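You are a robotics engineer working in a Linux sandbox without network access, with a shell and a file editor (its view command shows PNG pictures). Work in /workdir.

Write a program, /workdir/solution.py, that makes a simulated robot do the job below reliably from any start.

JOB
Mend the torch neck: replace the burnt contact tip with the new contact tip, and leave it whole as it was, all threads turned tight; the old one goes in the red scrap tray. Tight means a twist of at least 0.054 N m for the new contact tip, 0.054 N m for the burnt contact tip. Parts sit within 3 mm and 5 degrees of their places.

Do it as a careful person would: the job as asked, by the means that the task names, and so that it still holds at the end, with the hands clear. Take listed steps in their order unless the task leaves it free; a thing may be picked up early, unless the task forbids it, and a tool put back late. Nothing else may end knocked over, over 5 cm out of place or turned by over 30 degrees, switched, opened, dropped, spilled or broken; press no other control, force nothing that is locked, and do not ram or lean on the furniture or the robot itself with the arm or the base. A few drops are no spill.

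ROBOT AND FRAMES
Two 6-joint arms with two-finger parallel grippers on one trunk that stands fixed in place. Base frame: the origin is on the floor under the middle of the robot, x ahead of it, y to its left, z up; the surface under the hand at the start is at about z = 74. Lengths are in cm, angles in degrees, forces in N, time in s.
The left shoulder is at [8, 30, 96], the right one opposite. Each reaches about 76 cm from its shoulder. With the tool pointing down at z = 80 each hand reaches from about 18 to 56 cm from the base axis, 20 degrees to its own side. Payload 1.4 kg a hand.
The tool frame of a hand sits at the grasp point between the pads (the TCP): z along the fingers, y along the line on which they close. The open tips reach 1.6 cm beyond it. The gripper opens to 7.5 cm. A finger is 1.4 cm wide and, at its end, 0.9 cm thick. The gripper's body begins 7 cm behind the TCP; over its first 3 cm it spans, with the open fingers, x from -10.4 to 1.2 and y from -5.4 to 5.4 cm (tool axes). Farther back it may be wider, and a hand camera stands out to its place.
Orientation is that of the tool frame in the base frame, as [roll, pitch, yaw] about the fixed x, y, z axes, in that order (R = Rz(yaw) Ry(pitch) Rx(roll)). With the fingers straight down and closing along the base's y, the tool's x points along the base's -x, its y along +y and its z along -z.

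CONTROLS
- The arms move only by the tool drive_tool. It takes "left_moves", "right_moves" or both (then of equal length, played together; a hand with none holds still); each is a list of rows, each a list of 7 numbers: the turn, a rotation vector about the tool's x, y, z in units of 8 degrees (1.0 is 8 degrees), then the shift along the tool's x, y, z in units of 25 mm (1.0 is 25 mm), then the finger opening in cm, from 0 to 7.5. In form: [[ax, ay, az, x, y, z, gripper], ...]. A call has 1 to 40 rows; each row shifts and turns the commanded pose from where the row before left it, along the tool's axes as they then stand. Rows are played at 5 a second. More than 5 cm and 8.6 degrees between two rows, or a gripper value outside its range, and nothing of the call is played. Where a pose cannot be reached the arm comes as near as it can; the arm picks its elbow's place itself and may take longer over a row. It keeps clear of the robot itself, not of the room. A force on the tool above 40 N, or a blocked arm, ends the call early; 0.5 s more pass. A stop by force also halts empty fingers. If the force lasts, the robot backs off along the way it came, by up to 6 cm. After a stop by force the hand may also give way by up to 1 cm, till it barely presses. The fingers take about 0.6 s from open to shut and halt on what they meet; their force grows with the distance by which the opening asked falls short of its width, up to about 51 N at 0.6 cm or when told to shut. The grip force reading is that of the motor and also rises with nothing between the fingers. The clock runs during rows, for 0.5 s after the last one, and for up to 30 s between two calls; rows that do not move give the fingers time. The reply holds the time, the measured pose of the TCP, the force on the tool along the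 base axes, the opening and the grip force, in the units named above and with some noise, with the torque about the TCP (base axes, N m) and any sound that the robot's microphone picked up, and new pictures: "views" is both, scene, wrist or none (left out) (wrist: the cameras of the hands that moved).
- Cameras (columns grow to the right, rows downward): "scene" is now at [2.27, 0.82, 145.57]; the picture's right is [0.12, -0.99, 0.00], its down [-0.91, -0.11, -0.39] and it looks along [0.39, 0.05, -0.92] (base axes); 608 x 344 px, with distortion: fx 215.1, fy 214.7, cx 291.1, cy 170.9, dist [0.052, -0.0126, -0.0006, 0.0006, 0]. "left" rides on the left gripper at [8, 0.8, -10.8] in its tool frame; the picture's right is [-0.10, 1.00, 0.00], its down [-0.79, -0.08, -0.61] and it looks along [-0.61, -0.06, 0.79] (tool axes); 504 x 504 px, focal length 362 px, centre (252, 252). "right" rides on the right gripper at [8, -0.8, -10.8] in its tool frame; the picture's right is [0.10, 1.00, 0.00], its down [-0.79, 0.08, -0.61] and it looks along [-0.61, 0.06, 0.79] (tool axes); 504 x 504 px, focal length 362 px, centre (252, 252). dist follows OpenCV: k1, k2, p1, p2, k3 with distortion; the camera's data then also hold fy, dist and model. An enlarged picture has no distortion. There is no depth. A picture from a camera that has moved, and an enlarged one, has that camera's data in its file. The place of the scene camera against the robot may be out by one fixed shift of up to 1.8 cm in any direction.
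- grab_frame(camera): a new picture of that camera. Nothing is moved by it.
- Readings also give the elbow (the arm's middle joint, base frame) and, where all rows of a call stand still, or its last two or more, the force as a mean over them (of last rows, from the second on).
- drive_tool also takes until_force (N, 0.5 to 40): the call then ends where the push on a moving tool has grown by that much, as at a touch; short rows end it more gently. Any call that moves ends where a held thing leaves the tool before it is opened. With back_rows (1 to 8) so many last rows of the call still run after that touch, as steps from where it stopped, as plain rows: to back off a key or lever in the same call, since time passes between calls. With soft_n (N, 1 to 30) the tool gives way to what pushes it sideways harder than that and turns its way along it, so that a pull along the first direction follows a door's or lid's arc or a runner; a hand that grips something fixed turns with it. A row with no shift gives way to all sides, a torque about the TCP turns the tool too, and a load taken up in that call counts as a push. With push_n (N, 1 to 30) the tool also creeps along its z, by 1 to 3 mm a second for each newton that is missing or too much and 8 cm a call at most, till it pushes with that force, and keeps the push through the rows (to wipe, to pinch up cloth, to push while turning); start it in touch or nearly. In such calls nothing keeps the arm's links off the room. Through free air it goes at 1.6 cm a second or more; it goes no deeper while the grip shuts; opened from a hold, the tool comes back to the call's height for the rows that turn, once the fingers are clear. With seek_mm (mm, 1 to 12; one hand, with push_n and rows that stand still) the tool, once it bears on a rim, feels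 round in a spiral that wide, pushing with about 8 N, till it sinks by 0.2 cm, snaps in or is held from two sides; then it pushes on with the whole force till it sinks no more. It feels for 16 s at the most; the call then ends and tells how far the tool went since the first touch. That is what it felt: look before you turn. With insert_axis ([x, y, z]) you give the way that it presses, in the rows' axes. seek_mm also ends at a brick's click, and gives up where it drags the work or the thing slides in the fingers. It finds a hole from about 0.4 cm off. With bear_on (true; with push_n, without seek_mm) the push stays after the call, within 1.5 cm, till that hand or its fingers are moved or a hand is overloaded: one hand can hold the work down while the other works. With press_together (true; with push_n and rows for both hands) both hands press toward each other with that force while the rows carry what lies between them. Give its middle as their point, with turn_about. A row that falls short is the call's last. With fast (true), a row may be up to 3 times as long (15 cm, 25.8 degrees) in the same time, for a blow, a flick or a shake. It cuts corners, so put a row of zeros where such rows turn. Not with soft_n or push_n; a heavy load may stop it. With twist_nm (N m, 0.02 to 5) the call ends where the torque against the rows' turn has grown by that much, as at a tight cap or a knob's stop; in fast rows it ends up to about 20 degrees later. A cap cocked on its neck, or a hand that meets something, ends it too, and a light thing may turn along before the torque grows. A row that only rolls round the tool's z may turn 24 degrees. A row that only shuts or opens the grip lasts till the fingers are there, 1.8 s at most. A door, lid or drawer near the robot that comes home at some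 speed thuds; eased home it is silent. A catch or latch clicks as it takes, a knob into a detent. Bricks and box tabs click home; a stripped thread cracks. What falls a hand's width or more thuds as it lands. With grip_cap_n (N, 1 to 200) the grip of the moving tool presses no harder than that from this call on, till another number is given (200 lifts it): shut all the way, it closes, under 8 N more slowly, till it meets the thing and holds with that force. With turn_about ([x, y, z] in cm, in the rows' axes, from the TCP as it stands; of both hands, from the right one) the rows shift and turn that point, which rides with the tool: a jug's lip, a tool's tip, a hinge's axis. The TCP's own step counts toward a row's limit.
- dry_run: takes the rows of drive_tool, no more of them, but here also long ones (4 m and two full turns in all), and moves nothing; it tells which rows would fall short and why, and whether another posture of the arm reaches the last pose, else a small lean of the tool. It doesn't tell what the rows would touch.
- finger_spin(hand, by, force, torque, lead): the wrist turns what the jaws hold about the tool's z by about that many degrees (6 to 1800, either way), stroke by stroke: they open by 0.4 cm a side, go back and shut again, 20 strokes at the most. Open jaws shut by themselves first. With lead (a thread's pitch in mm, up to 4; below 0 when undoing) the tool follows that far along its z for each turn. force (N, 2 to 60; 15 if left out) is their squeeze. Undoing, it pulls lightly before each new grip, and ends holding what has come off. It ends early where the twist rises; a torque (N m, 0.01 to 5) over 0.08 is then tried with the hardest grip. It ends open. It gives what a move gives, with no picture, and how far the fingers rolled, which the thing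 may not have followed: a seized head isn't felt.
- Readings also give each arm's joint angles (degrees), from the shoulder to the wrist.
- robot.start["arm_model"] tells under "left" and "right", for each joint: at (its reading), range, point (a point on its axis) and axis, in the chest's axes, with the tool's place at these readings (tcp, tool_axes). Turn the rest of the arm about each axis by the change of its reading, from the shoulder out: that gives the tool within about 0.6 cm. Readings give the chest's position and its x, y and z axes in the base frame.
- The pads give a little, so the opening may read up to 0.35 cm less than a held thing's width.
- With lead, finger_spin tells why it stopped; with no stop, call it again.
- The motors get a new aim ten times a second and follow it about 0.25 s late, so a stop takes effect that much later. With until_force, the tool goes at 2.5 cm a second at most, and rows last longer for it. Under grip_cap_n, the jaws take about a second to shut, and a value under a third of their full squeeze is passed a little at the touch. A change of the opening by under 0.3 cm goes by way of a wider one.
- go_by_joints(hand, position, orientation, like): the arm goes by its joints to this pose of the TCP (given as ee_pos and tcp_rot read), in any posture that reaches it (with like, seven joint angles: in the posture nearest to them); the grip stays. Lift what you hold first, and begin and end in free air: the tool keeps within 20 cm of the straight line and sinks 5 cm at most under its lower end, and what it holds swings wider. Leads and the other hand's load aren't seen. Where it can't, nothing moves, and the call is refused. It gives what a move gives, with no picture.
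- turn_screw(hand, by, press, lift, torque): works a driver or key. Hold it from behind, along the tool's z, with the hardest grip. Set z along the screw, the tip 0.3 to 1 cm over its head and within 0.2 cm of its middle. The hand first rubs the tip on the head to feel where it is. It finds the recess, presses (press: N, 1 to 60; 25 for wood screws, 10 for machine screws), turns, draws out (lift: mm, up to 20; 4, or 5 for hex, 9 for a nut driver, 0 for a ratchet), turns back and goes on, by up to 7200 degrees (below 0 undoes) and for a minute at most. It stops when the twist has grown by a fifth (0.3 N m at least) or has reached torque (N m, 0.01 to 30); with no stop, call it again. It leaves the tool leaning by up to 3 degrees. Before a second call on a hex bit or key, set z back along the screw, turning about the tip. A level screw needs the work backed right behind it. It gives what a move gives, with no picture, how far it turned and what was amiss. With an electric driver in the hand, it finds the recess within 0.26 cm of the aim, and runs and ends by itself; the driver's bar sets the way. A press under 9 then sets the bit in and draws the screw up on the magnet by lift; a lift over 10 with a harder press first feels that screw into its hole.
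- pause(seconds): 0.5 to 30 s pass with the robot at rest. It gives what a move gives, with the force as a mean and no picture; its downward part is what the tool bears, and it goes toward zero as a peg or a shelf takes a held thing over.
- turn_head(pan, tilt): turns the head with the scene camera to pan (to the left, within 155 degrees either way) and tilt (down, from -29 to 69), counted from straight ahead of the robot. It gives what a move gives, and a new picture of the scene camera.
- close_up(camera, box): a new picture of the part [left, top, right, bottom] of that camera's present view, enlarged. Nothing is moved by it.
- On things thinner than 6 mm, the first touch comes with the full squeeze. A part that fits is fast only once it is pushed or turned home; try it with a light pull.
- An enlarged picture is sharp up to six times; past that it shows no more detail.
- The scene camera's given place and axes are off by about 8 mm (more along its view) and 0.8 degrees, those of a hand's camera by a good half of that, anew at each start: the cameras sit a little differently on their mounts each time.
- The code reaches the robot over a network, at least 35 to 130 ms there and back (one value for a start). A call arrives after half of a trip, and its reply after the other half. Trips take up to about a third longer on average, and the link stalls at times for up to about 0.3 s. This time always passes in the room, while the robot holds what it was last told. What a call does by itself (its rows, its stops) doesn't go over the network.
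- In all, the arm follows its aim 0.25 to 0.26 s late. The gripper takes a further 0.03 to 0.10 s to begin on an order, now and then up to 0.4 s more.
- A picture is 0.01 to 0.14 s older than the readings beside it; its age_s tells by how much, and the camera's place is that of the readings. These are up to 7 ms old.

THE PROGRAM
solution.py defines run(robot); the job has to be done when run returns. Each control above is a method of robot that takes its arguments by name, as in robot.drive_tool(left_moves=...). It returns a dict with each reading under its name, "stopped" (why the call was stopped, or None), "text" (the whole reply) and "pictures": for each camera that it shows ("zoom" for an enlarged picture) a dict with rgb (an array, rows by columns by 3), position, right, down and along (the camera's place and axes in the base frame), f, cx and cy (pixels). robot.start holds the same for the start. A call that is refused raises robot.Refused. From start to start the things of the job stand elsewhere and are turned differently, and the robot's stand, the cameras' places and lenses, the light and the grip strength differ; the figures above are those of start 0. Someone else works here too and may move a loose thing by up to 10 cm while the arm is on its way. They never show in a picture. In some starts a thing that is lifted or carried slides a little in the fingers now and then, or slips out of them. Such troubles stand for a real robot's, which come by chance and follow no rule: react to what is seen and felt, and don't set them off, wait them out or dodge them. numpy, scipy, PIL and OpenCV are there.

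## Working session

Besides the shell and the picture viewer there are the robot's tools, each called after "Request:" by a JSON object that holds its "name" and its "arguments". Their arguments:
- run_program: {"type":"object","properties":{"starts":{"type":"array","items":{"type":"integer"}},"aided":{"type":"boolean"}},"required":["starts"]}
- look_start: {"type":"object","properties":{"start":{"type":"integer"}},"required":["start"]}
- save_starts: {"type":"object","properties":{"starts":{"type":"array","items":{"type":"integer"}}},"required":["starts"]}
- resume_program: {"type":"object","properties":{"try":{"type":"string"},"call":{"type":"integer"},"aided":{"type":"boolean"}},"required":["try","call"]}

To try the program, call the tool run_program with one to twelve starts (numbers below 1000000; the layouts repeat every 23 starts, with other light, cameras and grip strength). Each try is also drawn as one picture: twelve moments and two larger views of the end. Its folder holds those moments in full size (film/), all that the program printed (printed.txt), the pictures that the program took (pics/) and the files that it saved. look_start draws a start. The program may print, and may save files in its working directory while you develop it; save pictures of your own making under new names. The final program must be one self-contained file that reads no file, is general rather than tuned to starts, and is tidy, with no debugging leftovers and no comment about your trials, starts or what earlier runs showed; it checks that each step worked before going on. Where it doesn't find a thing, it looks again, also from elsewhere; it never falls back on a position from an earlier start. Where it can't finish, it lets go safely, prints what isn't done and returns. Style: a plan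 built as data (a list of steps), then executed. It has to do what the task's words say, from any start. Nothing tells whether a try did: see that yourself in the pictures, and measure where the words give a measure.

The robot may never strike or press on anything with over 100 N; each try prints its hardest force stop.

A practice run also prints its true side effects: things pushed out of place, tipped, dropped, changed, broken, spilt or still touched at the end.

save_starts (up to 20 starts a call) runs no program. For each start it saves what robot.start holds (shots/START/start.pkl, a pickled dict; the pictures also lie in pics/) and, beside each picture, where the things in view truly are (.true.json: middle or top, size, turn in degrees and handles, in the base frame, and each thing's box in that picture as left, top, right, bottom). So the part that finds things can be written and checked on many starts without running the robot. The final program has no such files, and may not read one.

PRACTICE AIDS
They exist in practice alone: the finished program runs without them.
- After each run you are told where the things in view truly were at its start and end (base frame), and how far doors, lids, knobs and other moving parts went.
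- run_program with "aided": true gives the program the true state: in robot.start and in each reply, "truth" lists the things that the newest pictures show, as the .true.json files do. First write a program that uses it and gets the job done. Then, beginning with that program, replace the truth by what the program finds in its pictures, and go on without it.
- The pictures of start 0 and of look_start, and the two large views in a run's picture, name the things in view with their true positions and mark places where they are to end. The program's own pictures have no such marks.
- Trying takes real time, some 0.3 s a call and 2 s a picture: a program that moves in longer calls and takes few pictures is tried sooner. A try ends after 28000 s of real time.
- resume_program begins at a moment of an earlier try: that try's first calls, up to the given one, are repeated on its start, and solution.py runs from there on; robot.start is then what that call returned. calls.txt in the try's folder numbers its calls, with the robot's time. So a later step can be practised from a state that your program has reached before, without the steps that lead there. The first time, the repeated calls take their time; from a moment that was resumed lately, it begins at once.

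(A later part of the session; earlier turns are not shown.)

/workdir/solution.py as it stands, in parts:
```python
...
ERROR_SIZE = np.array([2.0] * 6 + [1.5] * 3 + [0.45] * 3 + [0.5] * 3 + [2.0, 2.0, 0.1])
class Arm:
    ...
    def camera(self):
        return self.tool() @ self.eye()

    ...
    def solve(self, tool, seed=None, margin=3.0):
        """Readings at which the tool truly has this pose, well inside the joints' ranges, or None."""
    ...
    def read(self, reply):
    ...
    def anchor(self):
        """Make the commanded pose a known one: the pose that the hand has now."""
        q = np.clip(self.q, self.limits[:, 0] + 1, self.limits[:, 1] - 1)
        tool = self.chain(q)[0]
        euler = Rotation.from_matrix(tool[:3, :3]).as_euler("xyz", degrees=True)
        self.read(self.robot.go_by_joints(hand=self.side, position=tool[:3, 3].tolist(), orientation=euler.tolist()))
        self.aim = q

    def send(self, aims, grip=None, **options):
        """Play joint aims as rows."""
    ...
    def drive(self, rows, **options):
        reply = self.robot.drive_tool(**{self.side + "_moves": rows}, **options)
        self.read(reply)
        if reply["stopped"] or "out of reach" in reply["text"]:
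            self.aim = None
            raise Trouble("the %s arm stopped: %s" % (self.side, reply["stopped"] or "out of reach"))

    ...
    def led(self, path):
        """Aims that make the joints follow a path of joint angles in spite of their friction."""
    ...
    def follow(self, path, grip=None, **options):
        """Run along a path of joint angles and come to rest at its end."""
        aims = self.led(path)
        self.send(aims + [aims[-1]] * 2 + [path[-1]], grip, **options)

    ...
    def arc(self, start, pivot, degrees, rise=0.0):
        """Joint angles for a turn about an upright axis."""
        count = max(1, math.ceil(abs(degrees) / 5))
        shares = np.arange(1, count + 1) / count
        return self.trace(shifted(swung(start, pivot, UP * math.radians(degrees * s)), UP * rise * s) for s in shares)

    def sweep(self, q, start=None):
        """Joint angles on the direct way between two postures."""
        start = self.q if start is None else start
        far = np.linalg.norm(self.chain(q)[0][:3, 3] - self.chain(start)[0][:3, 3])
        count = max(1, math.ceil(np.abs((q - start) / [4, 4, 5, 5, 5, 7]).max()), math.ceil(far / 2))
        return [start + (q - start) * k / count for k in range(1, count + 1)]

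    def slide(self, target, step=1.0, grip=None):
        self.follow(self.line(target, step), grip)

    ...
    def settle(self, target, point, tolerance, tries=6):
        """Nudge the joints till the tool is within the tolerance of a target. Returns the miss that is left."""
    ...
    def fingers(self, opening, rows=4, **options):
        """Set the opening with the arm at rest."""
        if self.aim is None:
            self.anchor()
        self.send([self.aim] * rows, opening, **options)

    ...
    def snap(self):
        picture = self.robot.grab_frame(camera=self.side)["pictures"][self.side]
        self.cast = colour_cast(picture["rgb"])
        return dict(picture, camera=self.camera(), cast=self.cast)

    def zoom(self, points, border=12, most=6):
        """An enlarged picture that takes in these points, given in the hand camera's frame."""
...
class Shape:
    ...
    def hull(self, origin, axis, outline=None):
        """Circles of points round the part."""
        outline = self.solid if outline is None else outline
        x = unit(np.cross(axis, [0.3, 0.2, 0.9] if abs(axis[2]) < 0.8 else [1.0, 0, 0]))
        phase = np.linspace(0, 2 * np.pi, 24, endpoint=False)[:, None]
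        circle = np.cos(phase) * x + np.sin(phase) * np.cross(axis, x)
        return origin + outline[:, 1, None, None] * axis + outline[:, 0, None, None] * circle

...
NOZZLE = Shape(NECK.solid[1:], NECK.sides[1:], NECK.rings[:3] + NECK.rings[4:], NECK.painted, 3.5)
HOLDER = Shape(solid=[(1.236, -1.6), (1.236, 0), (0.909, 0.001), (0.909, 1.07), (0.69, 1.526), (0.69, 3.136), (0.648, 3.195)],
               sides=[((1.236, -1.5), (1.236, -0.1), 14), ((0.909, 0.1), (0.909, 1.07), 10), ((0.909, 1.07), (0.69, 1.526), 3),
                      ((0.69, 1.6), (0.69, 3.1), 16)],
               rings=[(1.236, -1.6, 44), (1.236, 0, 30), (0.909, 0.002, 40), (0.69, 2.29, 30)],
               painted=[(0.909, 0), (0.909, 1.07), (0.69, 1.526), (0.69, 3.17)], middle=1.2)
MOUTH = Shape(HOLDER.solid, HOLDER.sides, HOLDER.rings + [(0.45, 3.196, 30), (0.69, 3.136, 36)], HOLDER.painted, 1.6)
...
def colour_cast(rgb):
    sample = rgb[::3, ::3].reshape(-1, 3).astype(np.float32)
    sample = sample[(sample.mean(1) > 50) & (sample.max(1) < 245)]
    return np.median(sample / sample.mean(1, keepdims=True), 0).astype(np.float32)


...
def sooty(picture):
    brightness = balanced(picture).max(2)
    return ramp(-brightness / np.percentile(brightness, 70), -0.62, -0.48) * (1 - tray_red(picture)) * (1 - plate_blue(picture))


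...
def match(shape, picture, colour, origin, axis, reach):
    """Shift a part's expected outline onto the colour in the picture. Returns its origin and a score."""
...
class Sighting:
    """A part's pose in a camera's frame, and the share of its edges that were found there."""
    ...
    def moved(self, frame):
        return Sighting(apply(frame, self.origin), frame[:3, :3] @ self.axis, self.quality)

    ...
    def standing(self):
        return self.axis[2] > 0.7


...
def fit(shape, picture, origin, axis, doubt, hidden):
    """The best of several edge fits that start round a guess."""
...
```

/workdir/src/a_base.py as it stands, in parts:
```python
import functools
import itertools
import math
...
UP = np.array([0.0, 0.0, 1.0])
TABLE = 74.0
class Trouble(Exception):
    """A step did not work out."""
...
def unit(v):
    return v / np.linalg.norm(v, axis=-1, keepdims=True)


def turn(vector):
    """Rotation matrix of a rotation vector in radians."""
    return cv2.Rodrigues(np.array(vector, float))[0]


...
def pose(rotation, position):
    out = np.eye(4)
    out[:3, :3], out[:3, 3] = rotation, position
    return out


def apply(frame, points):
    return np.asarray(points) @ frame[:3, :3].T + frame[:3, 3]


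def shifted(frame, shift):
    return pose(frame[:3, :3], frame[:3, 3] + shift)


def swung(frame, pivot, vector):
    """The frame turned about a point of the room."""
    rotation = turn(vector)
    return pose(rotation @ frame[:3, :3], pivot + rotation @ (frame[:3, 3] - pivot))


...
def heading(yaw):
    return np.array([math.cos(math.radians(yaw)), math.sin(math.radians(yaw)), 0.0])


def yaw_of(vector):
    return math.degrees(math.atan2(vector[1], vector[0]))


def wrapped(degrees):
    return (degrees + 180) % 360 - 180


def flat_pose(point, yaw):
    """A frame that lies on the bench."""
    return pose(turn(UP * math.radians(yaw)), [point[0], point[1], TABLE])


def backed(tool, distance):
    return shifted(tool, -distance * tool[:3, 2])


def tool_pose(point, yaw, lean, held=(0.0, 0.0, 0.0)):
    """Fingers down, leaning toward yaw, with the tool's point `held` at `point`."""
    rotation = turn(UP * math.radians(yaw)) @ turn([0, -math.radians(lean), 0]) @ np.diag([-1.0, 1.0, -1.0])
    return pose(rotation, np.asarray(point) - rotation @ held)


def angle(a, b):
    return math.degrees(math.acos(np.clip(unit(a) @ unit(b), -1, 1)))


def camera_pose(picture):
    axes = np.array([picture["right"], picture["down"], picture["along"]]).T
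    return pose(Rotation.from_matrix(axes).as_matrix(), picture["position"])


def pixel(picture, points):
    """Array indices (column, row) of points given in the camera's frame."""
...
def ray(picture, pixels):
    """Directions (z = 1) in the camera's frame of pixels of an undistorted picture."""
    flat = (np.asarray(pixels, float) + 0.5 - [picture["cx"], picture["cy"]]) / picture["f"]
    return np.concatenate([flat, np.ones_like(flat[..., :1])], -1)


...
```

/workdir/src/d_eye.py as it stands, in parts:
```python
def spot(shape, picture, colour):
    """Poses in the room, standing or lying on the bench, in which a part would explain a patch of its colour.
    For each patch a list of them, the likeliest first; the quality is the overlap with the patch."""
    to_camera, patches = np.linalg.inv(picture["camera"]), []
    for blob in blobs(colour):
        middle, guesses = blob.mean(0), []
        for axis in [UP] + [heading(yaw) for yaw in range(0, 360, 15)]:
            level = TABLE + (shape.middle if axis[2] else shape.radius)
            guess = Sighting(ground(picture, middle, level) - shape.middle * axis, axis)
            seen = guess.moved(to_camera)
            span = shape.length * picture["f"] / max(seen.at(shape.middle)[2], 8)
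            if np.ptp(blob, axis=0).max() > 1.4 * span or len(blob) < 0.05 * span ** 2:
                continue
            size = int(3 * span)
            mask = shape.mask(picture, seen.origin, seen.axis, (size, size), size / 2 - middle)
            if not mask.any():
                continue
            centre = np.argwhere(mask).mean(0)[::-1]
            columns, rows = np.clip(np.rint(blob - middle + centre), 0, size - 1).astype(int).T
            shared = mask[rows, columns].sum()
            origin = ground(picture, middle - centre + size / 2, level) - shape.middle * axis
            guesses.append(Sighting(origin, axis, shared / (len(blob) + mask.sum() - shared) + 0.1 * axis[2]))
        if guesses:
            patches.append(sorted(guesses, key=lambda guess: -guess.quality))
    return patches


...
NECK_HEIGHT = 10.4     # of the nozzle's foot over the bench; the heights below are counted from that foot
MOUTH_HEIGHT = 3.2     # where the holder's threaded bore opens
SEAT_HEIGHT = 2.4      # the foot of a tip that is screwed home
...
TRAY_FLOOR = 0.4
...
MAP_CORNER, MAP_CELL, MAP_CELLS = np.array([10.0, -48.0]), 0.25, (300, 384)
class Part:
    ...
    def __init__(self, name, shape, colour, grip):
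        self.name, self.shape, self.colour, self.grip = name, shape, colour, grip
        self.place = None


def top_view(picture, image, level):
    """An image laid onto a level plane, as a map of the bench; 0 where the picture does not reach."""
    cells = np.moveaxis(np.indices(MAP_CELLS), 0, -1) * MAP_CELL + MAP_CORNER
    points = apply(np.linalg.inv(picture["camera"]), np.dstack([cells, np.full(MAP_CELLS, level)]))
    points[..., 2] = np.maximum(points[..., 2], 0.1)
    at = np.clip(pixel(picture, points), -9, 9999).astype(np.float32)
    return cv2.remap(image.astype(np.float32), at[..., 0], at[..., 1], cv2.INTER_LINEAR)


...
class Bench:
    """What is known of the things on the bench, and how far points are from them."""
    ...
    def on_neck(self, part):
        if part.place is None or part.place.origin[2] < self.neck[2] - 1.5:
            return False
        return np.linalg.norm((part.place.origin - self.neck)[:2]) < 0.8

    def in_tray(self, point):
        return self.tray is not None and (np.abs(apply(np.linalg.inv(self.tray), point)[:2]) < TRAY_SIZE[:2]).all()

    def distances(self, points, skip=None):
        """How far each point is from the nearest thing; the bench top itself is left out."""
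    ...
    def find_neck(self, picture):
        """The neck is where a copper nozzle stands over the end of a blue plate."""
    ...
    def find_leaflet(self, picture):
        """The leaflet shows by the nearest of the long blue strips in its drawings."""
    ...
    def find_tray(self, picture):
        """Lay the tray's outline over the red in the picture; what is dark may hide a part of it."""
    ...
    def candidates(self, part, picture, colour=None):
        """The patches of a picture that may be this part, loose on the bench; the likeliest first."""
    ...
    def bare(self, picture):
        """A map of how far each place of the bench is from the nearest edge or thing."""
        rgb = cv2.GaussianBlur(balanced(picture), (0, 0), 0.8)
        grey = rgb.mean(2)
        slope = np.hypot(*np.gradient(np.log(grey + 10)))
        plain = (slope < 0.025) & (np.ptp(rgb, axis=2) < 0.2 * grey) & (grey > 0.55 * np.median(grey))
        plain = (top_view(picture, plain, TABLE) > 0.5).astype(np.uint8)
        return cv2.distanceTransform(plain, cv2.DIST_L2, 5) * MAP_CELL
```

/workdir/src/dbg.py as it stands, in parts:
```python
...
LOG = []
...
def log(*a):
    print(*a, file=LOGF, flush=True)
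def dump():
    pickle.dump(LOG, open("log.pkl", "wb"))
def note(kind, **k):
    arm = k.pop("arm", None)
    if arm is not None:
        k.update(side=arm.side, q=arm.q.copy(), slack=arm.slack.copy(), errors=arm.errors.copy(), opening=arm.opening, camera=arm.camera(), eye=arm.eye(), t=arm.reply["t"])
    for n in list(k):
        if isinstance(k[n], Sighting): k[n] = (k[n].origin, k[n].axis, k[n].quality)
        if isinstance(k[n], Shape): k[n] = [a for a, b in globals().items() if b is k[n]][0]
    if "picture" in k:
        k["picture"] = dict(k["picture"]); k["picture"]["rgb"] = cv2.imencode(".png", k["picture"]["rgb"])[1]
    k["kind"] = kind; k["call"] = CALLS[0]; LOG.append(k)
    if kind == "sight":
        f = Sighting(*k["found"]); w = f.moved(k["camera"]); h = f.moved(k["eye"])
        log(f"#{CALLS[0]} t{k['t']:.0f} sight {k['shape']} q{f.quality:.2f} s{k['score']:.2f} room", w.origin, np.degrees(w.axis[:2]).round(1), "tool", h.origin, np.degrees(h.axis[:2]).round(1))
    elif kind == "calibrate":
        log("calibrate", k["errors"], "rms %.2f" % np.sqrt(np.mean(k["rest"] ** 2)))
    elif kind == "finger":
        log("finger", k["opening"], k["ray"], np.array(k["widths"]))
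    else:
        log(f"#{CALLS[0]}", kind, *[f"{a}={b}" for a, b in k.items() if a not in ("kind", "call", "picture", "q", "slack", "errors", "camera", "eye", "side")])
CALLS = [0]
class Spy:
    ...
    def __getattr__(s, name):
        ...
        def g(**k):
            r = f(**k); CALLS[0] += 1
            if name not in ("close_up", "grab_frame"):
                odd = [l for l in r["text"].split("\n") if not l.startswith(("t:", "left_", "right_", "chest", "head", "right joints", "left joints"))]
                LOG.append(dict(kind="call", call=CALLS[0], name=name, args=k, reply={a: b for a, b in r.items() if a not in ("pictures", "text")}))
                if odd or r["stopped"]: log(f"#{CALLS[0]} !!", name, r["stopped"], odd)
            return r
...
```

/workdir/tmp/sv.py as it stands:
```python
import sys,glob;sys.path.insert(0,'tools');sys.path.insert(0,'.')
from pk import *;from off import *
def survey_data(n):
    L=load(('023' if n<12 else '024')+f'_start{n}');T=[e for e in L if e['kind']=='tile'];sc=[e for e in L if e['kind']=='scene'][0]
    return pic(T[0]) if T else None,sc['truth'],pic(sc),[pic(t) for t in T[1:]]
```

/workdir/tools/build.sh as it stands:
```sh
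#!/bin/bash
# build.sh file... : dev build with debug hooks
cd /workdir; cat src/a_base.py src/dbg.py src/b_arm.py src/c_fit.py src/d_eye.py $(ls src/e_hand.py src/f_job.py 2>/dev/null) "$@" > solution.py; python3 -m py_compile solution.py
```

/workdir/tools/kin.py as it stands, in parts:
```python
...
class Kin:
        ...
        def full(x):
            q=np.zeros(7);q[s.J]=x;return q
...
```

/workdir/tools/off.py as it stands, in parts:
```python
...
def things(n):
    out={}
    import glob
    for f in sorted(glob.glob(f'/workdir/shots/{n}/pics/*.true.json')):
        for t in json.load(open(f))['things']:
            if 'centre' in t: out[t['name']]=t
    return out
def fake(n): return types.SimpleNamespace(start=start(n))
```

View /workdir/tmp/m.png

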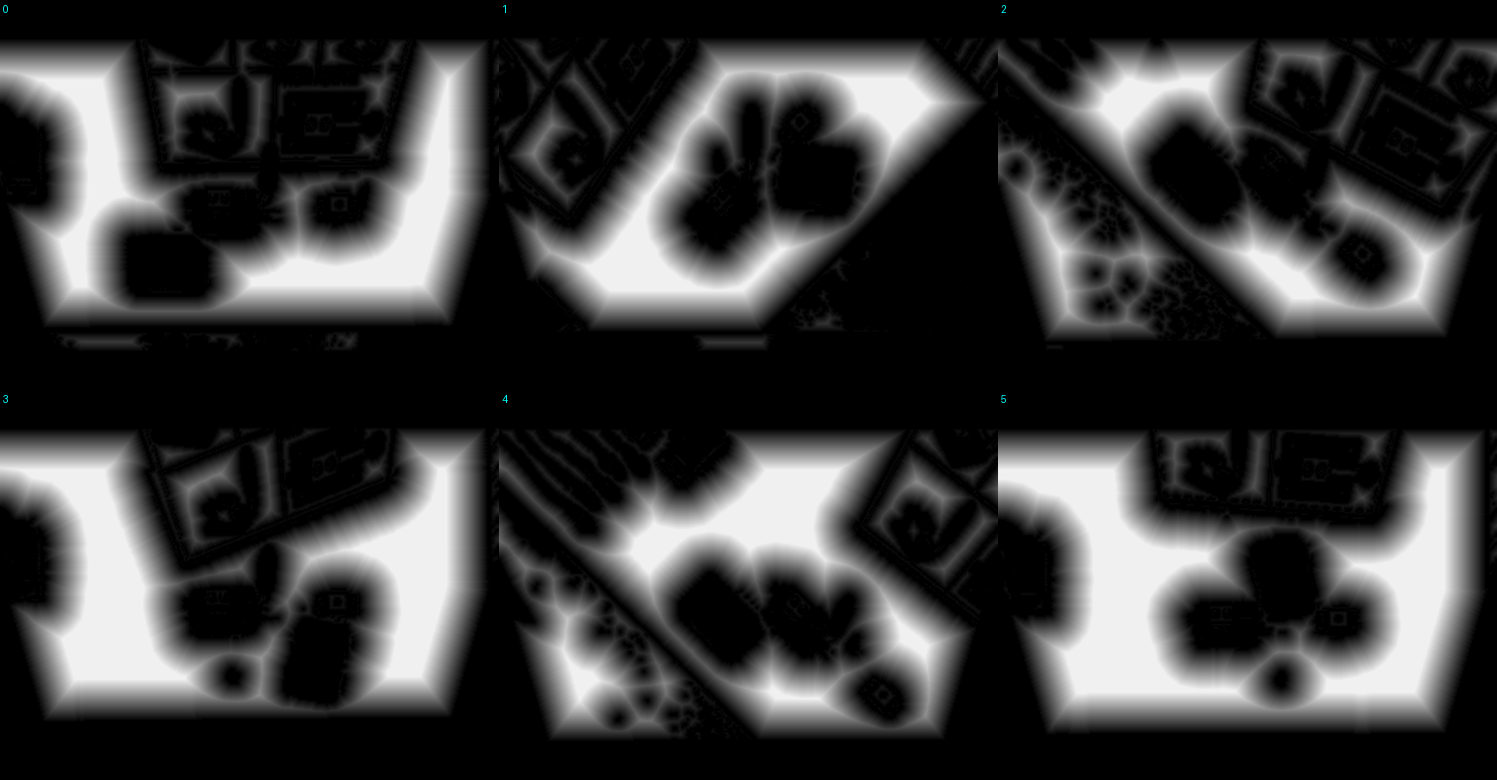

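```bash
cd /workdir && python3 - <<'E'
s=open('src/d_eye.py').read()
s=s.replace("range(0, 360, 15)]:","range(0, 360, 6)]:")
s=s.replace('''        plain = (top_view(picture, plain, TABLE) > 0.5).astype(np.uint8)
        return cv2.distanceTransform(plain, cv2.DIST_L2, 5) * MAP_CELL
''','''        labels = cv2.connectedComponents((top_view(picture, plain, TABLE) > 0.5).astype(np.uint8), connectivity=4)[1]
        near = labels[tuple(cell_of([self.neck + 10 * heading(yaw) for yaw in range(0, 360, 5)]).T)]
        bench = labels == np.bincount(near, near > 0).argmax()
        return cv2.distanceTransform(bench.astype(np.uint8), cv2.DIST_L2, 5) * MAP_CELL
''')
s=s.replace('''def top_view(''','''def cell_of(points):
    cells = np.rint((np.asarray(points)[..., :2] - MAP_CORNER) / MAP_CELL).astype(int)
    return np.clip(cells, 0, np.subtract(MAP_CELLS, 1))


def top_view(''')
s=s.replace('''        self.place = None


''','''        self.place = None
        self.mistaken = []    # places where the part seemed to be, but was not

    def middle(self):
        return self.place.at(self.shape.middle)


''')
open('src/d_eye.py','w').write(s)
s=open('src/a_base.py').read()
s=s.replace("import functools\n","import collections\nimport functools\n")
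open('src/a_base.py','w').write(s)
E
cat > src/e_hand.py <<'E'


# ---------------------------------------------------------------- the hand

HELD = np.array([0.0, 0.0, 1.0])    # the point between the pads through which a gripped part's axis runs
HOVER = 8.0                         # how far behind a grip the hand stops to look
# A fingertip and the edges of its outline, in the tool's frame with y counted outward from the pad.
FINGERTIP = np.array([0.68, 0.16, 1.42])
FINGER_EDGES = [((0.54, 0.005, 1.52), (-0.06, 0.005, 1.52), 12), ((0.64, 0.295, 1.29), (0.64, 0.46, 0.44), 12),
                ((0.68, 0.12, 1.415), (0.68, 0.22, 1.415), 7), ((0.65, 0.02, 1.39), (0.65, 0.07, 1.39), 4)]
# Views of the neck for the calibration: yaw from the arm's bearing, lean, distance, height over the nozzle's foot.
CALIBRATION_VIEWS = [(0, 20, 5, 13), (-55, 15, 3, 10.5), (-25, 25, 4, 9.6), (0, 45, 6, 7.5),
                     (55, 15, 3, 10.5), (25, 8, 3, 10.5), (0, 15, 3, 9.6)]


@functools.lru_cache(maxsize=None)
def hand_points(opening):
    """Points on the fingers, the body, the wrist and the camera, in the tool's frame."""
    points = []
    for back in (0.1, 0.8, 1.6, 2.6, 3.6, 4.6, 5.6, 6.6, 7.6):
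        for x in np.linspace(-0.7 - 1.18 * back, 0.7, 2 + int(1.2 * back)):
            points += [(x, side * (opening / 2 + y), 1.6 - back) for y in (0, 0.9 + 0.18 * back) for side in (-1, 1)]
    points += itertools.product(np.linspace(-10.4, 1.2, 9), np.linspace(-5.4, 5.4, 9), (-6.5, -10))
    points += [3.5 * heading(yaw) + [-4.4, 0, z] for yaw in range(0, 360, 36) for z in range(-12, -28, -2)]
    points += itertools.product((6.9, 8.6, 10.3), (-2.5, -0.8, 0.8, 2.5), (-9.9, -11.6, -13.3))
    points += itertools.product((2.5, 4, 5.5), (-1.2, 1.2), (-11,))
    return np.array(points, float)


def upright(hold, foot, yaw):
    """The tool pose in which a held part stands upright with its foot at this point."""
    return pose(turn(UP * math.radians(yaw)), foot) @ np.linalg.inv(hold.frame())


def lean_of(hold):
    """The tool's lean at which a held part is upright."""
    return math.degrees(math.atan2(-hold.axis[0], -hold.axis[2]))


def grip_pose(part, yaw, lean):
    """The tool pose for gripping a part; for a lying one the yaw is drawn onto its axis."""
    point = part.place.at(part.grip)
    if not part.place.standing():
        yaw += wrapped(2 * (yaw_of(part.place.axis) - yaw)) / 2
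        lowest = 0.6 * math.cos(math.radians(lean)) + 0.7 * abs(math.sin(math.radians(lean)))
        point = point + UP * max(0, lowest + 0.08 - part.shape.radius)
    return tool_pose(point, yaw, lean, HELD)


class Hand(Arm):
    """An arm that knows the bench: it keeps clear of things, looks at parts, and picks them up."""

    def __init__(self, robot, side, bench):
        super().__init__(robot, side)
        self.bench = bench
        self.part = self.hold = None    # the loose part in the fingers, and its pose in the tool's frame
        self.views, self.fingertips, self.calibrated = [], [], False
        outward = 1 if side == "left" else -1
        self.rest_q = self.solve(tool_pose([28, 38 * outward, TABLE + 24], 20 * outward, 20))

    # -- keeping clear of things

    def outline(self):
        points = hand_points(round(self.opening, 1))
        if self.part is None:
            return points
        return np.vstack([points, self.part.shape.hull(self.hold.origin, self.hold.axis)[:, ::3].reshape(-1, 3)])

    def clearance(self, q):
        points = apply(self.tool(q), self.outline())
        return min(self.bench.distances(points).min(), points[:, 2].min() - TABLE)

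    def room(self, tool, opening, skip=None):
        """The hand's clearance in a pose, as a share of what is wanted; little is wanted near the grip."""
        local = hand_points(round(opening, 1))
        points, far = apply(tool, local), np.linalg.norm(local - HELD, axis=1)
        gaps = np.minimum(self.bench.distances(points, skip), np.where(far > 4, points[:, 2] - TABLE, np.inf))
        return (gaps / np.minimum(0.3 + 0.12 * far, 1.5)).min()

    def raised(self, q, level):
        """A posture over this one in which all of the hand is above a level, or None."""
        tool = self.tool(q)
        for tilt in (0, 8, 16, 24, 32, 45):
            tilted = swung(tool, tool[:3, 3], heading(self.bearing(tool[:3, 3]) - 90) * math.radians(tilt))
            lift = level - apply(tilted, self.outline())[:, 2].min()
            found = q if tilt == 0 and lift <= 0 else self.solve(shifted(tilted, max(lift, 0) * UP), q)
            if found is not None:
                return found
        return None

    def travel(self, goal):
        """Go to a posture: up, over all things on the bench, and down."""
        wanted = min(1.5, self.clearance(self.q) - 0.3, self.clearance(goal) - 0.3)
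        for level in TABLE + np.array([8.5, 12, 15.5, 19, 23]):
            stops = [self.q, self.raised(self.q, level), self.raised(goal, level), goal]
            if any(stop is None for stop in stops):
                continue
            path = []
            for a, b in zip(stops, stops[1:]):
                path += [] if a is b else self.sweep(b, a) + [b]
            if all(self.clearance(q) > wanted for q in path):
                return self.follow(path)
        raise Trouble("the %s hand has no free way" % self.side)

    def go(self, tool):
        goal = self.solve(tool)
        if goal is None:
            raise Trouble("a place is out of the %s arm's reach" % self.side)
        self.travel(goal)

    def resting(self):
        return np.abs(self.q - self.rest_q).max() < 5

    def rest(self):
        if not self.resting():
            self.travel(self.rest_q)

    def widest_turn(self, poses, most, opening):
        """The widest span of yaws, up to `most` degrees, in which the hand can take all of `poses(yaw)`; or None."""
        bearing = self.bearing(poses(0)[0][:3, 3])

        @functools.lru_cache(maxsize=None)
        def works(yaw):
            tools = poses(bearing + yaw)
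            return all(self.room(tool, opening) > 0.6 and self.solve(tool, margin=4) is not None for tool in tools)
        for span in range(most, -1, -20):
            for middle in sorted(range(-120, 121, 10), key=abs):
                if all(works(yaw) for yaw in range(middle - span // 2, middle + span // 2 + 1, 10)):
                    return bearing + middle - span // 2, bearing + middle + span // 2
        return None

    # -- looking

    def hidden(self, points):
        """Which points, in the hand camera's frame, the gripper hides."""
        share = np.linspace(0.01, 0.7, 70)[:, None]
        x, y, z = np.moveaxis(apply(self.eye(), points[:, None] * (1 - share)), -1, 0)
        back, out = 1.65 - z, np.abs(y) - self.opening / 2
        finger = (back > 0) & (out > 0.04) & (out < 0.4 + 0.25 * back) & (x < 0.75) & (x > -0.7 - 1.18 * back)
        return (finger | ((z < -5.8) & (x < 1.3) & (np.abs(y) < 5.5))).any(1)

    def sight(self, shape, colour, guess, reach, doubt, frame=None):
        """Find a part within `reach` cm and about `doubt` degrees of a guess, or None. Both are in the
        room's frame, unless the camera's pose in another frame is given."""
        frame = self.camera() if frame is None else frame
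        guess = guess.moved(np.linalg.inv(frame))
        origin = guess.origin
        if reach > 0.8:
            picture = self.snap()
            origin, score = match(shape, picture, colour(picture), origin, guess.axis, reach)
            if score < 0.25:
                return None
        picture = self.zoom(shape.hull(origin, guess.axis))
        origin, score = match(shape, picture, colour(picture), origin, guess.axis, 0.8)
        found = fit(shape, picture, origin, guess.axis, doubt, self.hidden)
        note("sight", arm=self, picture=picture, found=found, shape=shape, guess=guess, score=score)
        return found.moved(frame) if found.quality > 0.45 and score > 0.15 else None

    def examine(self, part, around, reach):
        """Look for a part, standing or lying, within `reach` cm of a point; its pose in the room, or None."""
        for guesses in self.bench.candidates(part, self.snap())[:3]:
            if np.linalg.norm((guesses[0].at(part.shape.middle) - around)[:2]) > reach:
                continue
            lying = [guess for guess in guesses if not guess.standing()]
            turned = [guess for guess in lying if guess.axis @ lying[0].axis < 0]
            chosen = [guess for guess in guesses if guess.standing() or guess in lying[:1] + turned[:1]]
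            seen = [guess.moved(np.linalg.inv(self.camera())) for guess in chosen]
            picture = self.zoom([part.shape.hull(guess.origin, guess.axis) for guess in seen], 6)
            best = Sighting(around, UP, 0.45)
            for guess, start in zip(chosen, seen):
                found = fit(part.shape, picture, start.origin, start.axis, 2 if guess.standing() else 6, self.hidden)
                note("sight", arm=self, picture=picture, found=found, shape=part.shape, guess=start, score=guess.quality)
                found = found.moved(self.camera())
                rise = (found.at(part.shape.middle) - guess.at(part.shape.middle))[2]
                if found.quality > best.quality and -1.5 < rise < 2.0:
                    best = found
                if best.quality > 0.72:
                    break
            if best.quality > 0.45:
                return best
        return None

    def check_hold(self):
        """See how the held part sits in the fingers now."""
        shape, middle = self.part.shape, self.hold.at(self.part.grip)
        for reach, swing in ((0.8, 0), (2.5, 0), (2.5, 20), (2.5, -20), (2.5, 40), (2.5, -40)):
            self.feel()
            guess = self.hold.moved(swung(np.eye(4), middle, [0, math.radians(swing), 0]))
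            found = self.sight(shape, self.part.colour, guess, reach, 10, self.eye())
            if found is not None and abs(found.at(self.part.grip)[1]) < 0.4:
                self.hold = found
                return
        raise Trouble("the %s can't be made out in the fingers" % self.part.name)

    def feel(self):
        """Make sure that the held part is still between the pads."""
        if self.opening < 0.5:
            name, self.part = self.part.name, None
            raise Trouble("the %s slipped out of the fingers" % name)

    # -- calibration

    def watch_fingertips(self):
        """Note the rays on which the hand camera sees the two fingertips."""
        to_camera = np.linalg.inv(self.eye())
        for side in (-1, 1):
            finger = to_camera @ pose(np.diag([1, side, 1]), [0, side * self.opening / 2, 0])
            picture = self.zoom(apply(finger, FINGERTIP), most=4.5)
            down, right = np.gradient(cv2.GaussianBlur(picture["rgb"].astype(np.float32), (0, 0), 1.1), axis=(0, 1))
            score, size = 0, len(down)
            for a, b, count in FINGER_EDGES:
                points = pixel(picture, apply(finger, np.linspace(a, b, count))) - pixel(picture, apply(finger, FINGERTIP))
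                x, y = unit(points[-1] - points[0]).tolist()
                edge = np.linalg.norm(down * x - right * y, axis=2) - np.linalg.norm(right * x + down * y, axis=2)
                edge = np.pad(np.log1p(np.maximum(edge, 0) / 2), size)
                score += sum(edge[row:row + size, column:column + size] for column, row in np.rint(points).astype(int) + size)
            at = np.unravel_index(np.argmax(score), score.shape)
            self.fingertips.append((apply(self.eye() @ finger, FINGERTIP), ray(picture, at[::-1])))

    def fit_errors(self):
        """Fit the arm's errors to its views of the upright neck and of its own fingertips. Returns the views' misses."""
        def misses(errors):
            eye, out = self.eye(errors), []
            for q, slack, seen, height, doubt in self.views:
                found = seen.moved(self.tool(q, slack, errors) @ eye)
                out += [(found.at(height) - self.bench.neck - height * UP) / 0.08, np.degrees(found.axis[:2]) / doubt]
            for end, direction in self.fingertips:
                end = apply(np.linalg.inv(eye), end)
                out.append((end[:2] - direction[:2] * end[2]) / 0.025)
            return np.concatenate(out + [errors / ERROR_SIZE])
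        result = least_squares(misses, self.errors, loss="soft_l1", f_scale=2.0, max_nfev=30)
        self.errors = result.x
        note("calibrate", errors=result.x, rest=result.fun[:-len(result.x)])
        return np.abs(result.fun[:5 * len(self.views)]).reshape(-1, 5).max(1)

    def calibrate(self):
        """Look at the neck from all sides, to learn where the hand and its camera truly are."""
        neck, covered = self.bench.neck, self.bench.on_neck(self.bench.nozzle)
        shape, colour, doubt = (NOZZLE, copper, 0.3) if covered else (HOLDER, brass, 1.0)
        self.views, self.fingertips, misses = [], [], np.zeros(0)
        self.fingers(7.5)
        for offset, lean, distance, height in CALIBRATION_VIEWS:
            yaw = self.bearing(neck) + offset
            point = neck + UP * (height if self.views else max(height, 13)) - distance * heading(yaw)
            goals = (self.solve(tool_pose(point, yaw, lean + more)) for more in range(0, 30, 5))
            goal = next((goal for goal in goals if goal is not None), None)
            if goal is None:
                continue
            self.travel(goal)
            if len(self.fingertips) < 6:
                self.watch_fingertips()
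            seen = self.sight(shape, colour, Sighting(neck, UP), 2.5 if self.views else 7, 8)
            if seen is not None:
                self.views.append((self.q, self.slack, seen.moved(np.linalg.inv(self.camera())), shape.middle, doubt))
                misses = self.fit_errors()
        if (misses < 3).sum() < 4:
            raise Trouble("the %s hand's views of the neck don't agree" % self.side)
        self.calibrated = True

    # -- gripping

    def grips(self, part):
        """The ways (cost, yaw, lean) in which the hand could grip a part without touching anything else."""
        place, opening = part.place, 2 * part.shape.radius + 2.2
        bearing = self.bearing(part.middle())
        if place.standing():
            choices = itertools.product(bearing + np.arange(-105, 106, 15), (15, 22, 30, 38, 45, 52))
        else:
            choices = itertools.product(yaw_of(place.axis) + np.array([0, 180]), (-28, -15, 0, 15, 30, 40, 50))
        for yaw, lean in choices:
            tool = grip_pose(part, yaw, lean)
            room = min(self.room(backed(tool, back), opening, part) for back in (0, 2, 4, 6, HOVER))
            for back in (0, HOVER):
                line = np.linspace(part.middle(), apply(backed(tool, back), self.eye()[:3, 3]), 20)[2:]
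                room = min(room, 0.6 + self.bench.distances(line, part).min() / 2)
            held_at = lean if part is self.bench.burnt else lean_of(place.moved(np.linalg.inv(tool)))
            if room > 0.4:
                cost = abs(held_at - 15) / 25 + (held_at < -30) + (wrapped(yaw - bearing) / 70) ** 2
                yield cost + 6 * max(0, 1.3 - room) ** 2, yaw, lean

    def lifted(self, part, tool):
        """Where the hand takes a part that it has gripped."""
        return shifted(tool, 8.5 * UP) if self.bench.on_neck(part) else shifted(backed(tool, 5), 2 * UP)

    def close_in(self, part, yaw, lean):
        """From the hover, bring the fingers round a part, watching it all the way, and shut them."""
        def look():
            found = self.sight(part.shape, part.colour, part.place, 0.8, 2 if part.place.standing() else 6)
            if found is None:
                raise Trouble("the %s is not where it was" % part.name)
            part.place = found
            return grip_pose(part, yaw, lean)
        tolerance = (0.2, 0.1, 0.2, 2.5, 6) if part.place.standing() else (0.25, 0.15, 0.1, 2.5, 4)
        self.anchor()
        self.slide(backed(grip_pose(part, yaw, lean), 3.5), 0.8)
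        self.slide(look(), 0.5)
        for _ in range(3):
            target = look()
            if np.abs(self.miss(target, HELD, tolerance)[0]).max() < 1.3:
                break
            self.settle(target, HELD, tolerance, 4)
        hold = part.place.moved(np.linalg.inv(self.tool()))
        self.fingers(2 * part.shape.radius + 0.7, 2, grip_cap_n=200)
        self.shut(part)
        hold.origin[1] -= hold.at(part.grip)[1]
        self.part, self.hold = part, hold

    def shut(self, part, rows=4, **options):
        self.fingers(0, rows, **options)
        if abs(self.opening - 2 * part.shape.radius) > 0.5:
            raise Trouble("the fingers did not close on the %s" % part.name)

    def pull(self, height, enough):
        """Pull upward with growing force, by aiming up to `height` cm higher; whether the hand rose `enough`."""
        start, q = self.tool(), self.q
        aims = self.led(self.line(shifted(start, height * UP), 0.2))
        for first in range(0, len(aims), 3):
            self.send(aims[first:first + 3] + aims[first:first + 3][-1:])
            rose = (self.tool() - start)[2, 3]
            note("pull", aim=min(height, 0.2 * first + 0.6), rose=round(rose, 2), force=self.force)
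            if rose > enough:
                return True
        self.send([q])
        return False

    def comes_free(self):
        """Whether what the fingers hold follows a light pull."""
        return self.pull(0.6, 0.33) and self.pull(0.8, 0.55)

    def let_go(self, back=5.0):
        """Open the fingers a little and draw them back from what they held."""
        self.anchor()
        self.fingers(min(7.5, self.opening + 2.2) if self.grip < 1 else self.grip)
        self.part = None
        self.slide(backed(self.tool(), back), 0.8)

    def laid(self, point, yaw, lean):
        """The tool pose in which the held part just touches down, with its middle over a point."""
        tool = tool_pose(point, yaw, lean)
        middle, lowest = apply(tool, self.hold.at(self.part.shape.middle)), apply(tool, self.outline())[:, 2].min()
        return shifted(tool, point - [middle[0], middle[1], lowest])

    def way_down(self, point, leans):
        """The best yaw and lean for putting the held part down at a point, or None."""
        choices = itertools.product(range(-90, 91, 15), leans)
        for offset, lean in sorted(choices, key=lambda choice: abs(choice[0]) + 2 * abs(choice[1] - leans[0])):
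            yaw = self.bearing(point) + offset
            tool = self.laid(point, yaw, lean)
            tools = [tool, shifted(tool, 5 * UP), backed(tool, 5)]
            if all(self.room(t, self.opening + 2) > 0.9 and self.solve(t) is not None for t in tools):
                return yaw, lean
        return None
E
cat > src/f_job.py <<'E'


# ---------------------------------------------------------------- the job

STROKE = 120            # degrees by which one stroke turns a tip
MOST_STROKES = 30
SCREW_GRIP = 4.4        # the height at which the fingers turn a tip
STROKE_RISE = 0.04      # how far a tip travels in one stroke
CLUTCH_GRIP = 40        # N: the pads slip on a tip well above the twist that is asked, and spare the thread
TIGHT_TWIST = 0.054     # N m
ATTEMPTS = 6


class Job:
    """The steps of the job, and what has been done of it."""

    def __init__(self, robot):
        self.robot, self.bench = robot, Bench()
        self.hands = [Hand(robot, side, self.bench) for side in ("left", "right")]
        self.hand = self.box = self.picture = self.dark_at_first = None
        self.pans = itertools.cycle([0, 25, -25])
        self.thread = 0    # degrees that it took to undo the burnt tip
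        self.scrapped = self.tight = self.closed = False

    # -- looking over the bench

    def overview(self):
        """A picture of the bench from the head, with both hands out of its way."""
        for hand in self.hands:
            hand.rest()
        picture = self.robot.close_up(camera="scene", box=self.box)["pictures"]["zoom"]
        self.picture = dict(picture, camera=camera_pose(picture), cast=colour_cast(picture["rgb"]))
        note("overview", picture=self.picture)
        return self.picture

    def look_round(self):
        bench = self.bench
        view = self.robot.turn_head(pan=next(self.pans), tilt=58)["pictures"]["scene"]
        corners = [(x, y, TABLE) for x in (18, 76) for y in (-42, 42)]
        corners = np.clip(pixel(view, apply(np.linalg.inv(camera_pose(view)), corners)), 0, view["rgb"].shape[1::-1])
        self.box = np.r_[corners.min(0), corners.max(0)].astype(int).tolist()
        picture = self.overview()
        if not bench.find_neck(picture):
            raise Trouble("the torch neck is not to be seen")
        if not bench.find_tray(picture):
            raise Trouble("the scrap tray is not to be seen")
        self.dark_at_first = cv2.dilate(sooty(picture), np.ones((3, 3), np.uint8))
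        bench.nozzle.place, bench.burnt.place = Sighting(bench.neck, UP), Sighting(bench.neck + SEAT_HEIGHT * UP, UP)
        self.survey(picture)
        others = [bench.tray[:3, 3]] + ([bench.new.middle()] if bench.new.place else [])
        self.hand = min(self.hands, key=lambda hand: max(hand.reach(bench.neck) + 12, *map(hand.reach, others)))

    def survey(self, picture=None):
        """Bring what is known of the loose things up to date."""
        bench, picture = self.bench, picture or self.overview()
        bench.find_leaflet(picture)
        bench.find_tray(picture)
        for part in bench.parts:
            if bench.on_neck(part) or (part is bench.burnt and self.scrapped):
                continue
            colour = part.colour(picture) * (1 - self.dark_at_first if part is bench.burnt else 1)
            places = [guesses[0] for guesses in bench.candidates(part, picture, colour)]
            places.sort(key=lambda place: sum(np.linalg.norm(place.origin - wrong) < 2.5 for wrong in part.mistaken))
            part.place = places[0] if places else None
            fitted = Sighting(bench.neck + UP * (0 if part is bench.nozzle else SEAT_HEIGHT), UP)
            seen = fitted.moved(np.linalg.inv(picture["camera"]))
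            vacant = part is bench.nozzle or not any(bench.on_neck(other) for other in bench.parts)
            if vacant and match(part.shape, picture, part.colour(picture), seen.origin, seen.axis, 1.0)[1] > 0.6:
                part.place = fitted
            note("survey", name=part.name, place=part.place and (part.place.origin, part.place.axis, round(part.place.quality, 2)))

    def search(self, part):
        """Look for a part with the hand camera, from several sides, where the head can't see it."""
        hand, neck = self.hand, self.bench.neck
        for offset, aside in ((-70, 0), (70, 0), (0, 0), (0, 15), (0, -15), (-70, -14), (70, 14)):
            yaw = hand.bearing(neck) + offset
            point = neck + 9 * UP - 9 * heading(yaw) + aside * heading(hand.bearing(neck) + 90)
            goals = (hand.solve(tool_pose(point, yaw, lean)) for lean in (0, 10, 20, 30))
            goal = next((goal for goal in goals if goal is not None and hand.clearance(goal) > 1.5), None)
            if goal is not None:
                hand.travel(goal)
                part.place = hand.examine(part, neck, 40)
                if part.place is not None:
                    return
        raise Trouble("the %s is not to be seen" % part.name)

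    # -- fetching and putting down

    def use(self, hand):
        if hand is not self.hand:
            self.hand.rest()
            self.hand = hand
        if not hand.calibrated:
            hand.calibrate()

    def yaws_at_neck(self, hand, part, hold):
        """The span of yaws in which the hand can fit a part that it holds so, or None."""
        heights, span = ((0, 8), 0) if part is self.bench.nozzle else ((SEAT_HEIGHT + 0.4, 6), STROKE)
        yaws = hand.widest_turn(lambda yaw: [upright(hold, self.bench.neck + h * UP, yaw) for h in heights],
                                span, 2 * part.shape.radius)
        return yaws if yaws and yaws[1] - yaws[0] >= span / 3 else None

    def choose_grip(self, part):
        """The hand, yaw and lean with which a part is best picked up for what is to be done with it."""
        grips = [(cost + (hand is not self.hand) * (1 if hand.calibrated else 2.5), hand, yaw, lean)
                 for hand in self.hands for cost, yaw, lean in hand.grips(part)]
        usable, fallback = {}, None
        for cost, hand, yaw, lean in sorted(grips, key=lambda grip: grip[0]):
            tool = grip_pose(part, yaw, lean)
            if any(hand.solve(t, margin=4) is None for t in (tool, backed(tool, HOVER), hand.lifted(part, tool))):
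                continue
            hold = part.place.moved(np.linalg.inv(tool))
            key = hand, round(lean_of(hold) / 3)
            if key not in usable:
                usable[key] = part is self.bench.burnt or self.bench.on_neck(part) or self.yaws_at_neck(hand, part, hold)
            if usable[key]:
                note("grip", name=part.name, hand=hand.side, yaw=round(wrapped(yaw - hand.bearing(part.middle()))), lean=lean, cost=round(cost, 2))
                return hand, yaw, lean
            fallback = fallback or (hand, yaw, lean)
        if fallback is None:
            raise Trouble("there is no way to grip the %s where it is" % part.name)
        return fallback

    def fetch(self, part):
        """Have a part in the fingers, wherever it is now."""
        bench = self.bench
        if self.hand.part is part:
            return
        if not bench.on_neck(part):
            self.survey()
        if part.place is None:
            self.search(part)
        for _ in range(3):
            hand, yaw, lean = self.choose_grip(part)
            self.use(hand)
            hand.fingers(2 * part.shape.radius + 2.2, grip_cap_n=200)
            hand.go(backed(grip_pose(part, yaw, lean), HOVER))
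            guess = part.place
            if bench.on_neck(part):
                part.place = hand.sight(part.shape, part.colour, guess, 2.5, 3)
            else:
                part.place = hand.examine(part, part.middle(), 12)
            if part.place is None:
                part.mistaken.append(guess.origin)
                raise Trouble("the %s is not where it seemed to be" % part.name)
            if np.linalg.norm(part.place.origin - guess.origin) < 1.5 and angle(part.place.axis, guess.axis) < 15:
                break
        else:
            raise Trouble("the %s does not stay in its place" % part.name)
        hand.close_in(part, yaw, lean)
        tool = hand.tool()
        target = hand.lifted(part, tool)
        if bench.on_neck(part) and not hand.pull(4.8, 1.2):
            raise Trouble("the %s does not come off" % part.name)
        part.place = None
        hand.slide(shifted(tool, UP * max(2.0, (hand.tool() - tool)[2, 3] + 0.5)), 0.5)
        hand.slide(target, 0.6)
        hand.feel()

    def put_down(self):
        """Stand or lay the held part on a bare piece of the bench, out of the way of what is still to be done."""
        bench, hand, part = self.bench, self.hand, self.hand.part
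        lean = lean_of(hand.hold)
        lean -= 0 if -29 < lean < 54 else math.copysign(90, lean)
        needed = np.full((1, 3), np.inf)
        if bench.new.place is not None and not bench.on_neck(bench.new):
            tool = grip_pose(bench.new, *self.choose_grip(bench.new)[1:])
            needed = np.vstack([apply(backed(tool, back), hand_points(3.4)) for back in (0, HOVER)])
            needed = needed[needed[:, 2] < TABLE + 9]
        bare = bench.bare(self.picture)

        def cost(point):
            away = np.linalg.norm((needed - point)[:, :2], axis=1).min()
            free = min(bare[tuple(cell_of(point))], bench.distances(point[None] + UP)[0], 6.5)
            return 0.3 * np.linalg.norm((point - bench.neck)[:2]) + 0.2 * max(hand.reach(point) - 44, 0) - free - min(away, 5)
        floor = bench.neck - NECK_HEIGHT * UP
        points = [floor + far * heading(yaw) for far in range(6, 23, 2) for yaw in range(0, 360, 12)]
        for point in sorted(points, key=cost)[:30]:
            way = hand.way_down(point, [lean]) if bare[tuple(cell_of(point))] > 3 else None
            if way is not None:
                break
        else:
            raise Trouble("there is no room on the bench for the %s" % part.name)
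        note("put_down", point=point, way=way, bare=bare[tuple(cell_of(point))])
        hand.go(shifted(hand.laid(point, *way), 4 * UP))
        hand.feel()
        if part is not bench.burnt:
            hand.check_hold()
            way = way[0], lean + wrapped(4 * (lean_of(hand.hold) - lean)) / 4
        target = hand.laid(point, *way)
        hand.anchor()
        hand.slide(shifted(target, UP), 0.7)
        hand.slide(shifted(target, -0.7 * UP), 0.25)
        note("down", rest=(hand.tool() - target)[:3, 3], force=hand.force)
        hand.feel()
        part.place = hand.hold.moved(hand.tool())
        hand.let_go()

    # -- turning a tip

    def reach_for_tip(self, way):
        """Bring the open fingers round the tip on the neck. Returns the pose at which a stroke begins, and its turn."""
        hand, neck = self.hand, self.bench.neck
        best = None
        for lean in (15, 22, 30, 38):
            yaws = hand.widest_turn(lambda yaw: [tool_pose(neck + h * UP, yaw, lean, HELD) for h in (SCREW_GRIP, 9)], STROKE, 3.0)
            if yaws and (best is None or yaws[1] - yaws[0] > best[2] - best[1] + 1):
                best = lean, *yaws
            if best and best[2] - best[1] > STROKE - 1:
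                break
        if best is None or best[2] - best[1] < STROKE / 3:
            raise Trouble("the %s hand can't turn round the neck" % hand.side)
        lean, low, high = best
        start = tool_pose(neck + SCREW_GRIP * UP, low if way > 0 else high, lean, HELD)
        hand.fingers(3.2)
        hand.go(shifted(start, 4.5 * UP))
        hand.anchor()
        if hand.sight(HOLDER, brass, Sighting(neck, UP), 0.8, 2) is None:
            raise Trouble("the tip's holder is not to be seen")
        hand.slide(start, 0.6)
        note("strokes", lean=lean, low=low - hand.bearing(neck), high=high - hand.bearing(neck))
        return start, way * (high - low)

    def stroke(self, part, start, degrees, grip):
        """Grip the tip on the neck and turn it once. Returns the twist that the hand feels at the end."""
        hand = self.hand
        if hand.settle(start, HELD, (0.15, 0.2, 0.2, 1.5, 6)) > 3:
            raise Trouble("the fingers can't be brought round the %s" % part.name)
        hand.shut(part, 4 if grip > 100 else 7, grip_cap_n=grip)
        start = shifted(start, UP * (apply(hand.tool(), HELD) - apply(start, HELD)))
        path = hand.arc(start, self.bench.neck, degrees, STROKE_RISE * degrees / STROKE)
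        aims = hand.led(path)
        hand.send(aims + aims[-1:] * 2)
        twist = -math.copysign(1, degrees) * hand.moment[2]
        note("stroke", twist=twist, lag=(hand.q - hand.aim).round(1), force=hand.force, moment=hand.moment, at=apply(hand.tool(), HELD) - self.bench.neck, o=hand.opening)
        hand.send(path[-1:])
        return twist

    def stroke_back(self, start, degrees):
        hand, neck = self.hand, self.bench.neck
        hand.fingers(3.0, 3)
        hand.follow(hand.arc(swung(start, neck, UP * math.radians(degrees)), neck, -degrees))

    def height_on_neck(self, part, expected):
        """How high the foot of a part on the neck is, measured against the neck itself; None if it is not there."""
        hand, neck = self.hand, self.bench.neck
        found = hand.sight(part.shape, part.colour, Sighting(neck + expected * UP, UP), 0.8, 2)
        if found is None:
            return None
        eye, middle = hand.camera()[:3, 3], found.at(part.shape.middle)
        holder = None if part is self.bench.nozzle else hand.sight(HOLDER, brass, Sighting(neck, UP), 0.8, 2)
        base = neck + HOLDER.middle * UP if holder is None else holder.at(HOLDER.middle)
        far = np.linalg.norm((neck - eye)[:2])
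        levels = [eye[2] + (p - eye)[2] * far / np.linalg.norm((p - eye)[:2]) for p in (middle, base)]
        height = levels[0] - part.shape.middle - levels[1] + HOLDER.middle
        note("height", name=part.name, height=height, plain=found.origin - neck)
        return height if np.linalg.norm((middle - neck)[:2]) < 0.6 else None

    def line_up(self, yaw, height):
        """Hold the part upright with its foot just over the holder's axis. Returns where the neck's foot is seen."""
        hand, neck = self.hand, self.bench.neck
        tolerance = (0.1, 0.1, 0.25, 1.2, 8)
        shape = HOLDER if self.bench.on_neck(self.bench.new) else MOUTH
        for _ in range(3):
            hand.check_hold()
            seen = hand.sight(shape, brass, Sighting(neck, UP), 0.8, 1.5)
            if seen is not None and np.linalg.norm(seen.origin - self.bench.neck) < 1.0:
                neck = seen.at(shape.middle) - shape.middle * UP
            target = upright(hand.hold, neck + height * UP, yaw)
            miss = np.abs(hand.miss(target, hand.hold.origin, tolerance)[0]).max()
            if miss < 1.3:
                break
            if miss > 5:
                hand.slide(target, 0.4)
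            if hand.settle(target, hand.hold.origin, tolerance) < 1.3 and miss < 5:
                break
        return neck

    def bring_to_neck(self, part, height):
        """Fetch a part and hold it over the neck. Returns the span of yaws that is open to the hand."""
        self.fetch(part)
        hand = self.hand
        hand.check_hold()
        yaws = self.yaws_at_neck(hand, part, hand.hold)
        if yaws is None:
            self.put_down()
            raise Trouble("the %s has to be gripped anew" % part.name)
        hand.go(upright(hand.hold, self.bench.neck + height * UP, yaws[1]))
        hand.anchor()
        return yaws

    # -- the steps

    def calibrate(self):
        self.hand.calibrate()

    def take_nozzle_off(self):
        self.fetch(self.bench.nozzle)
        self.hand.check_hold()
        self.put_down()

    def unscrew(self):
        hand, burnt = self.hand, self.bench.burnt
        start, degrees = self.reach_for_tip(1)
        for _ in range(MOST_STROKES):
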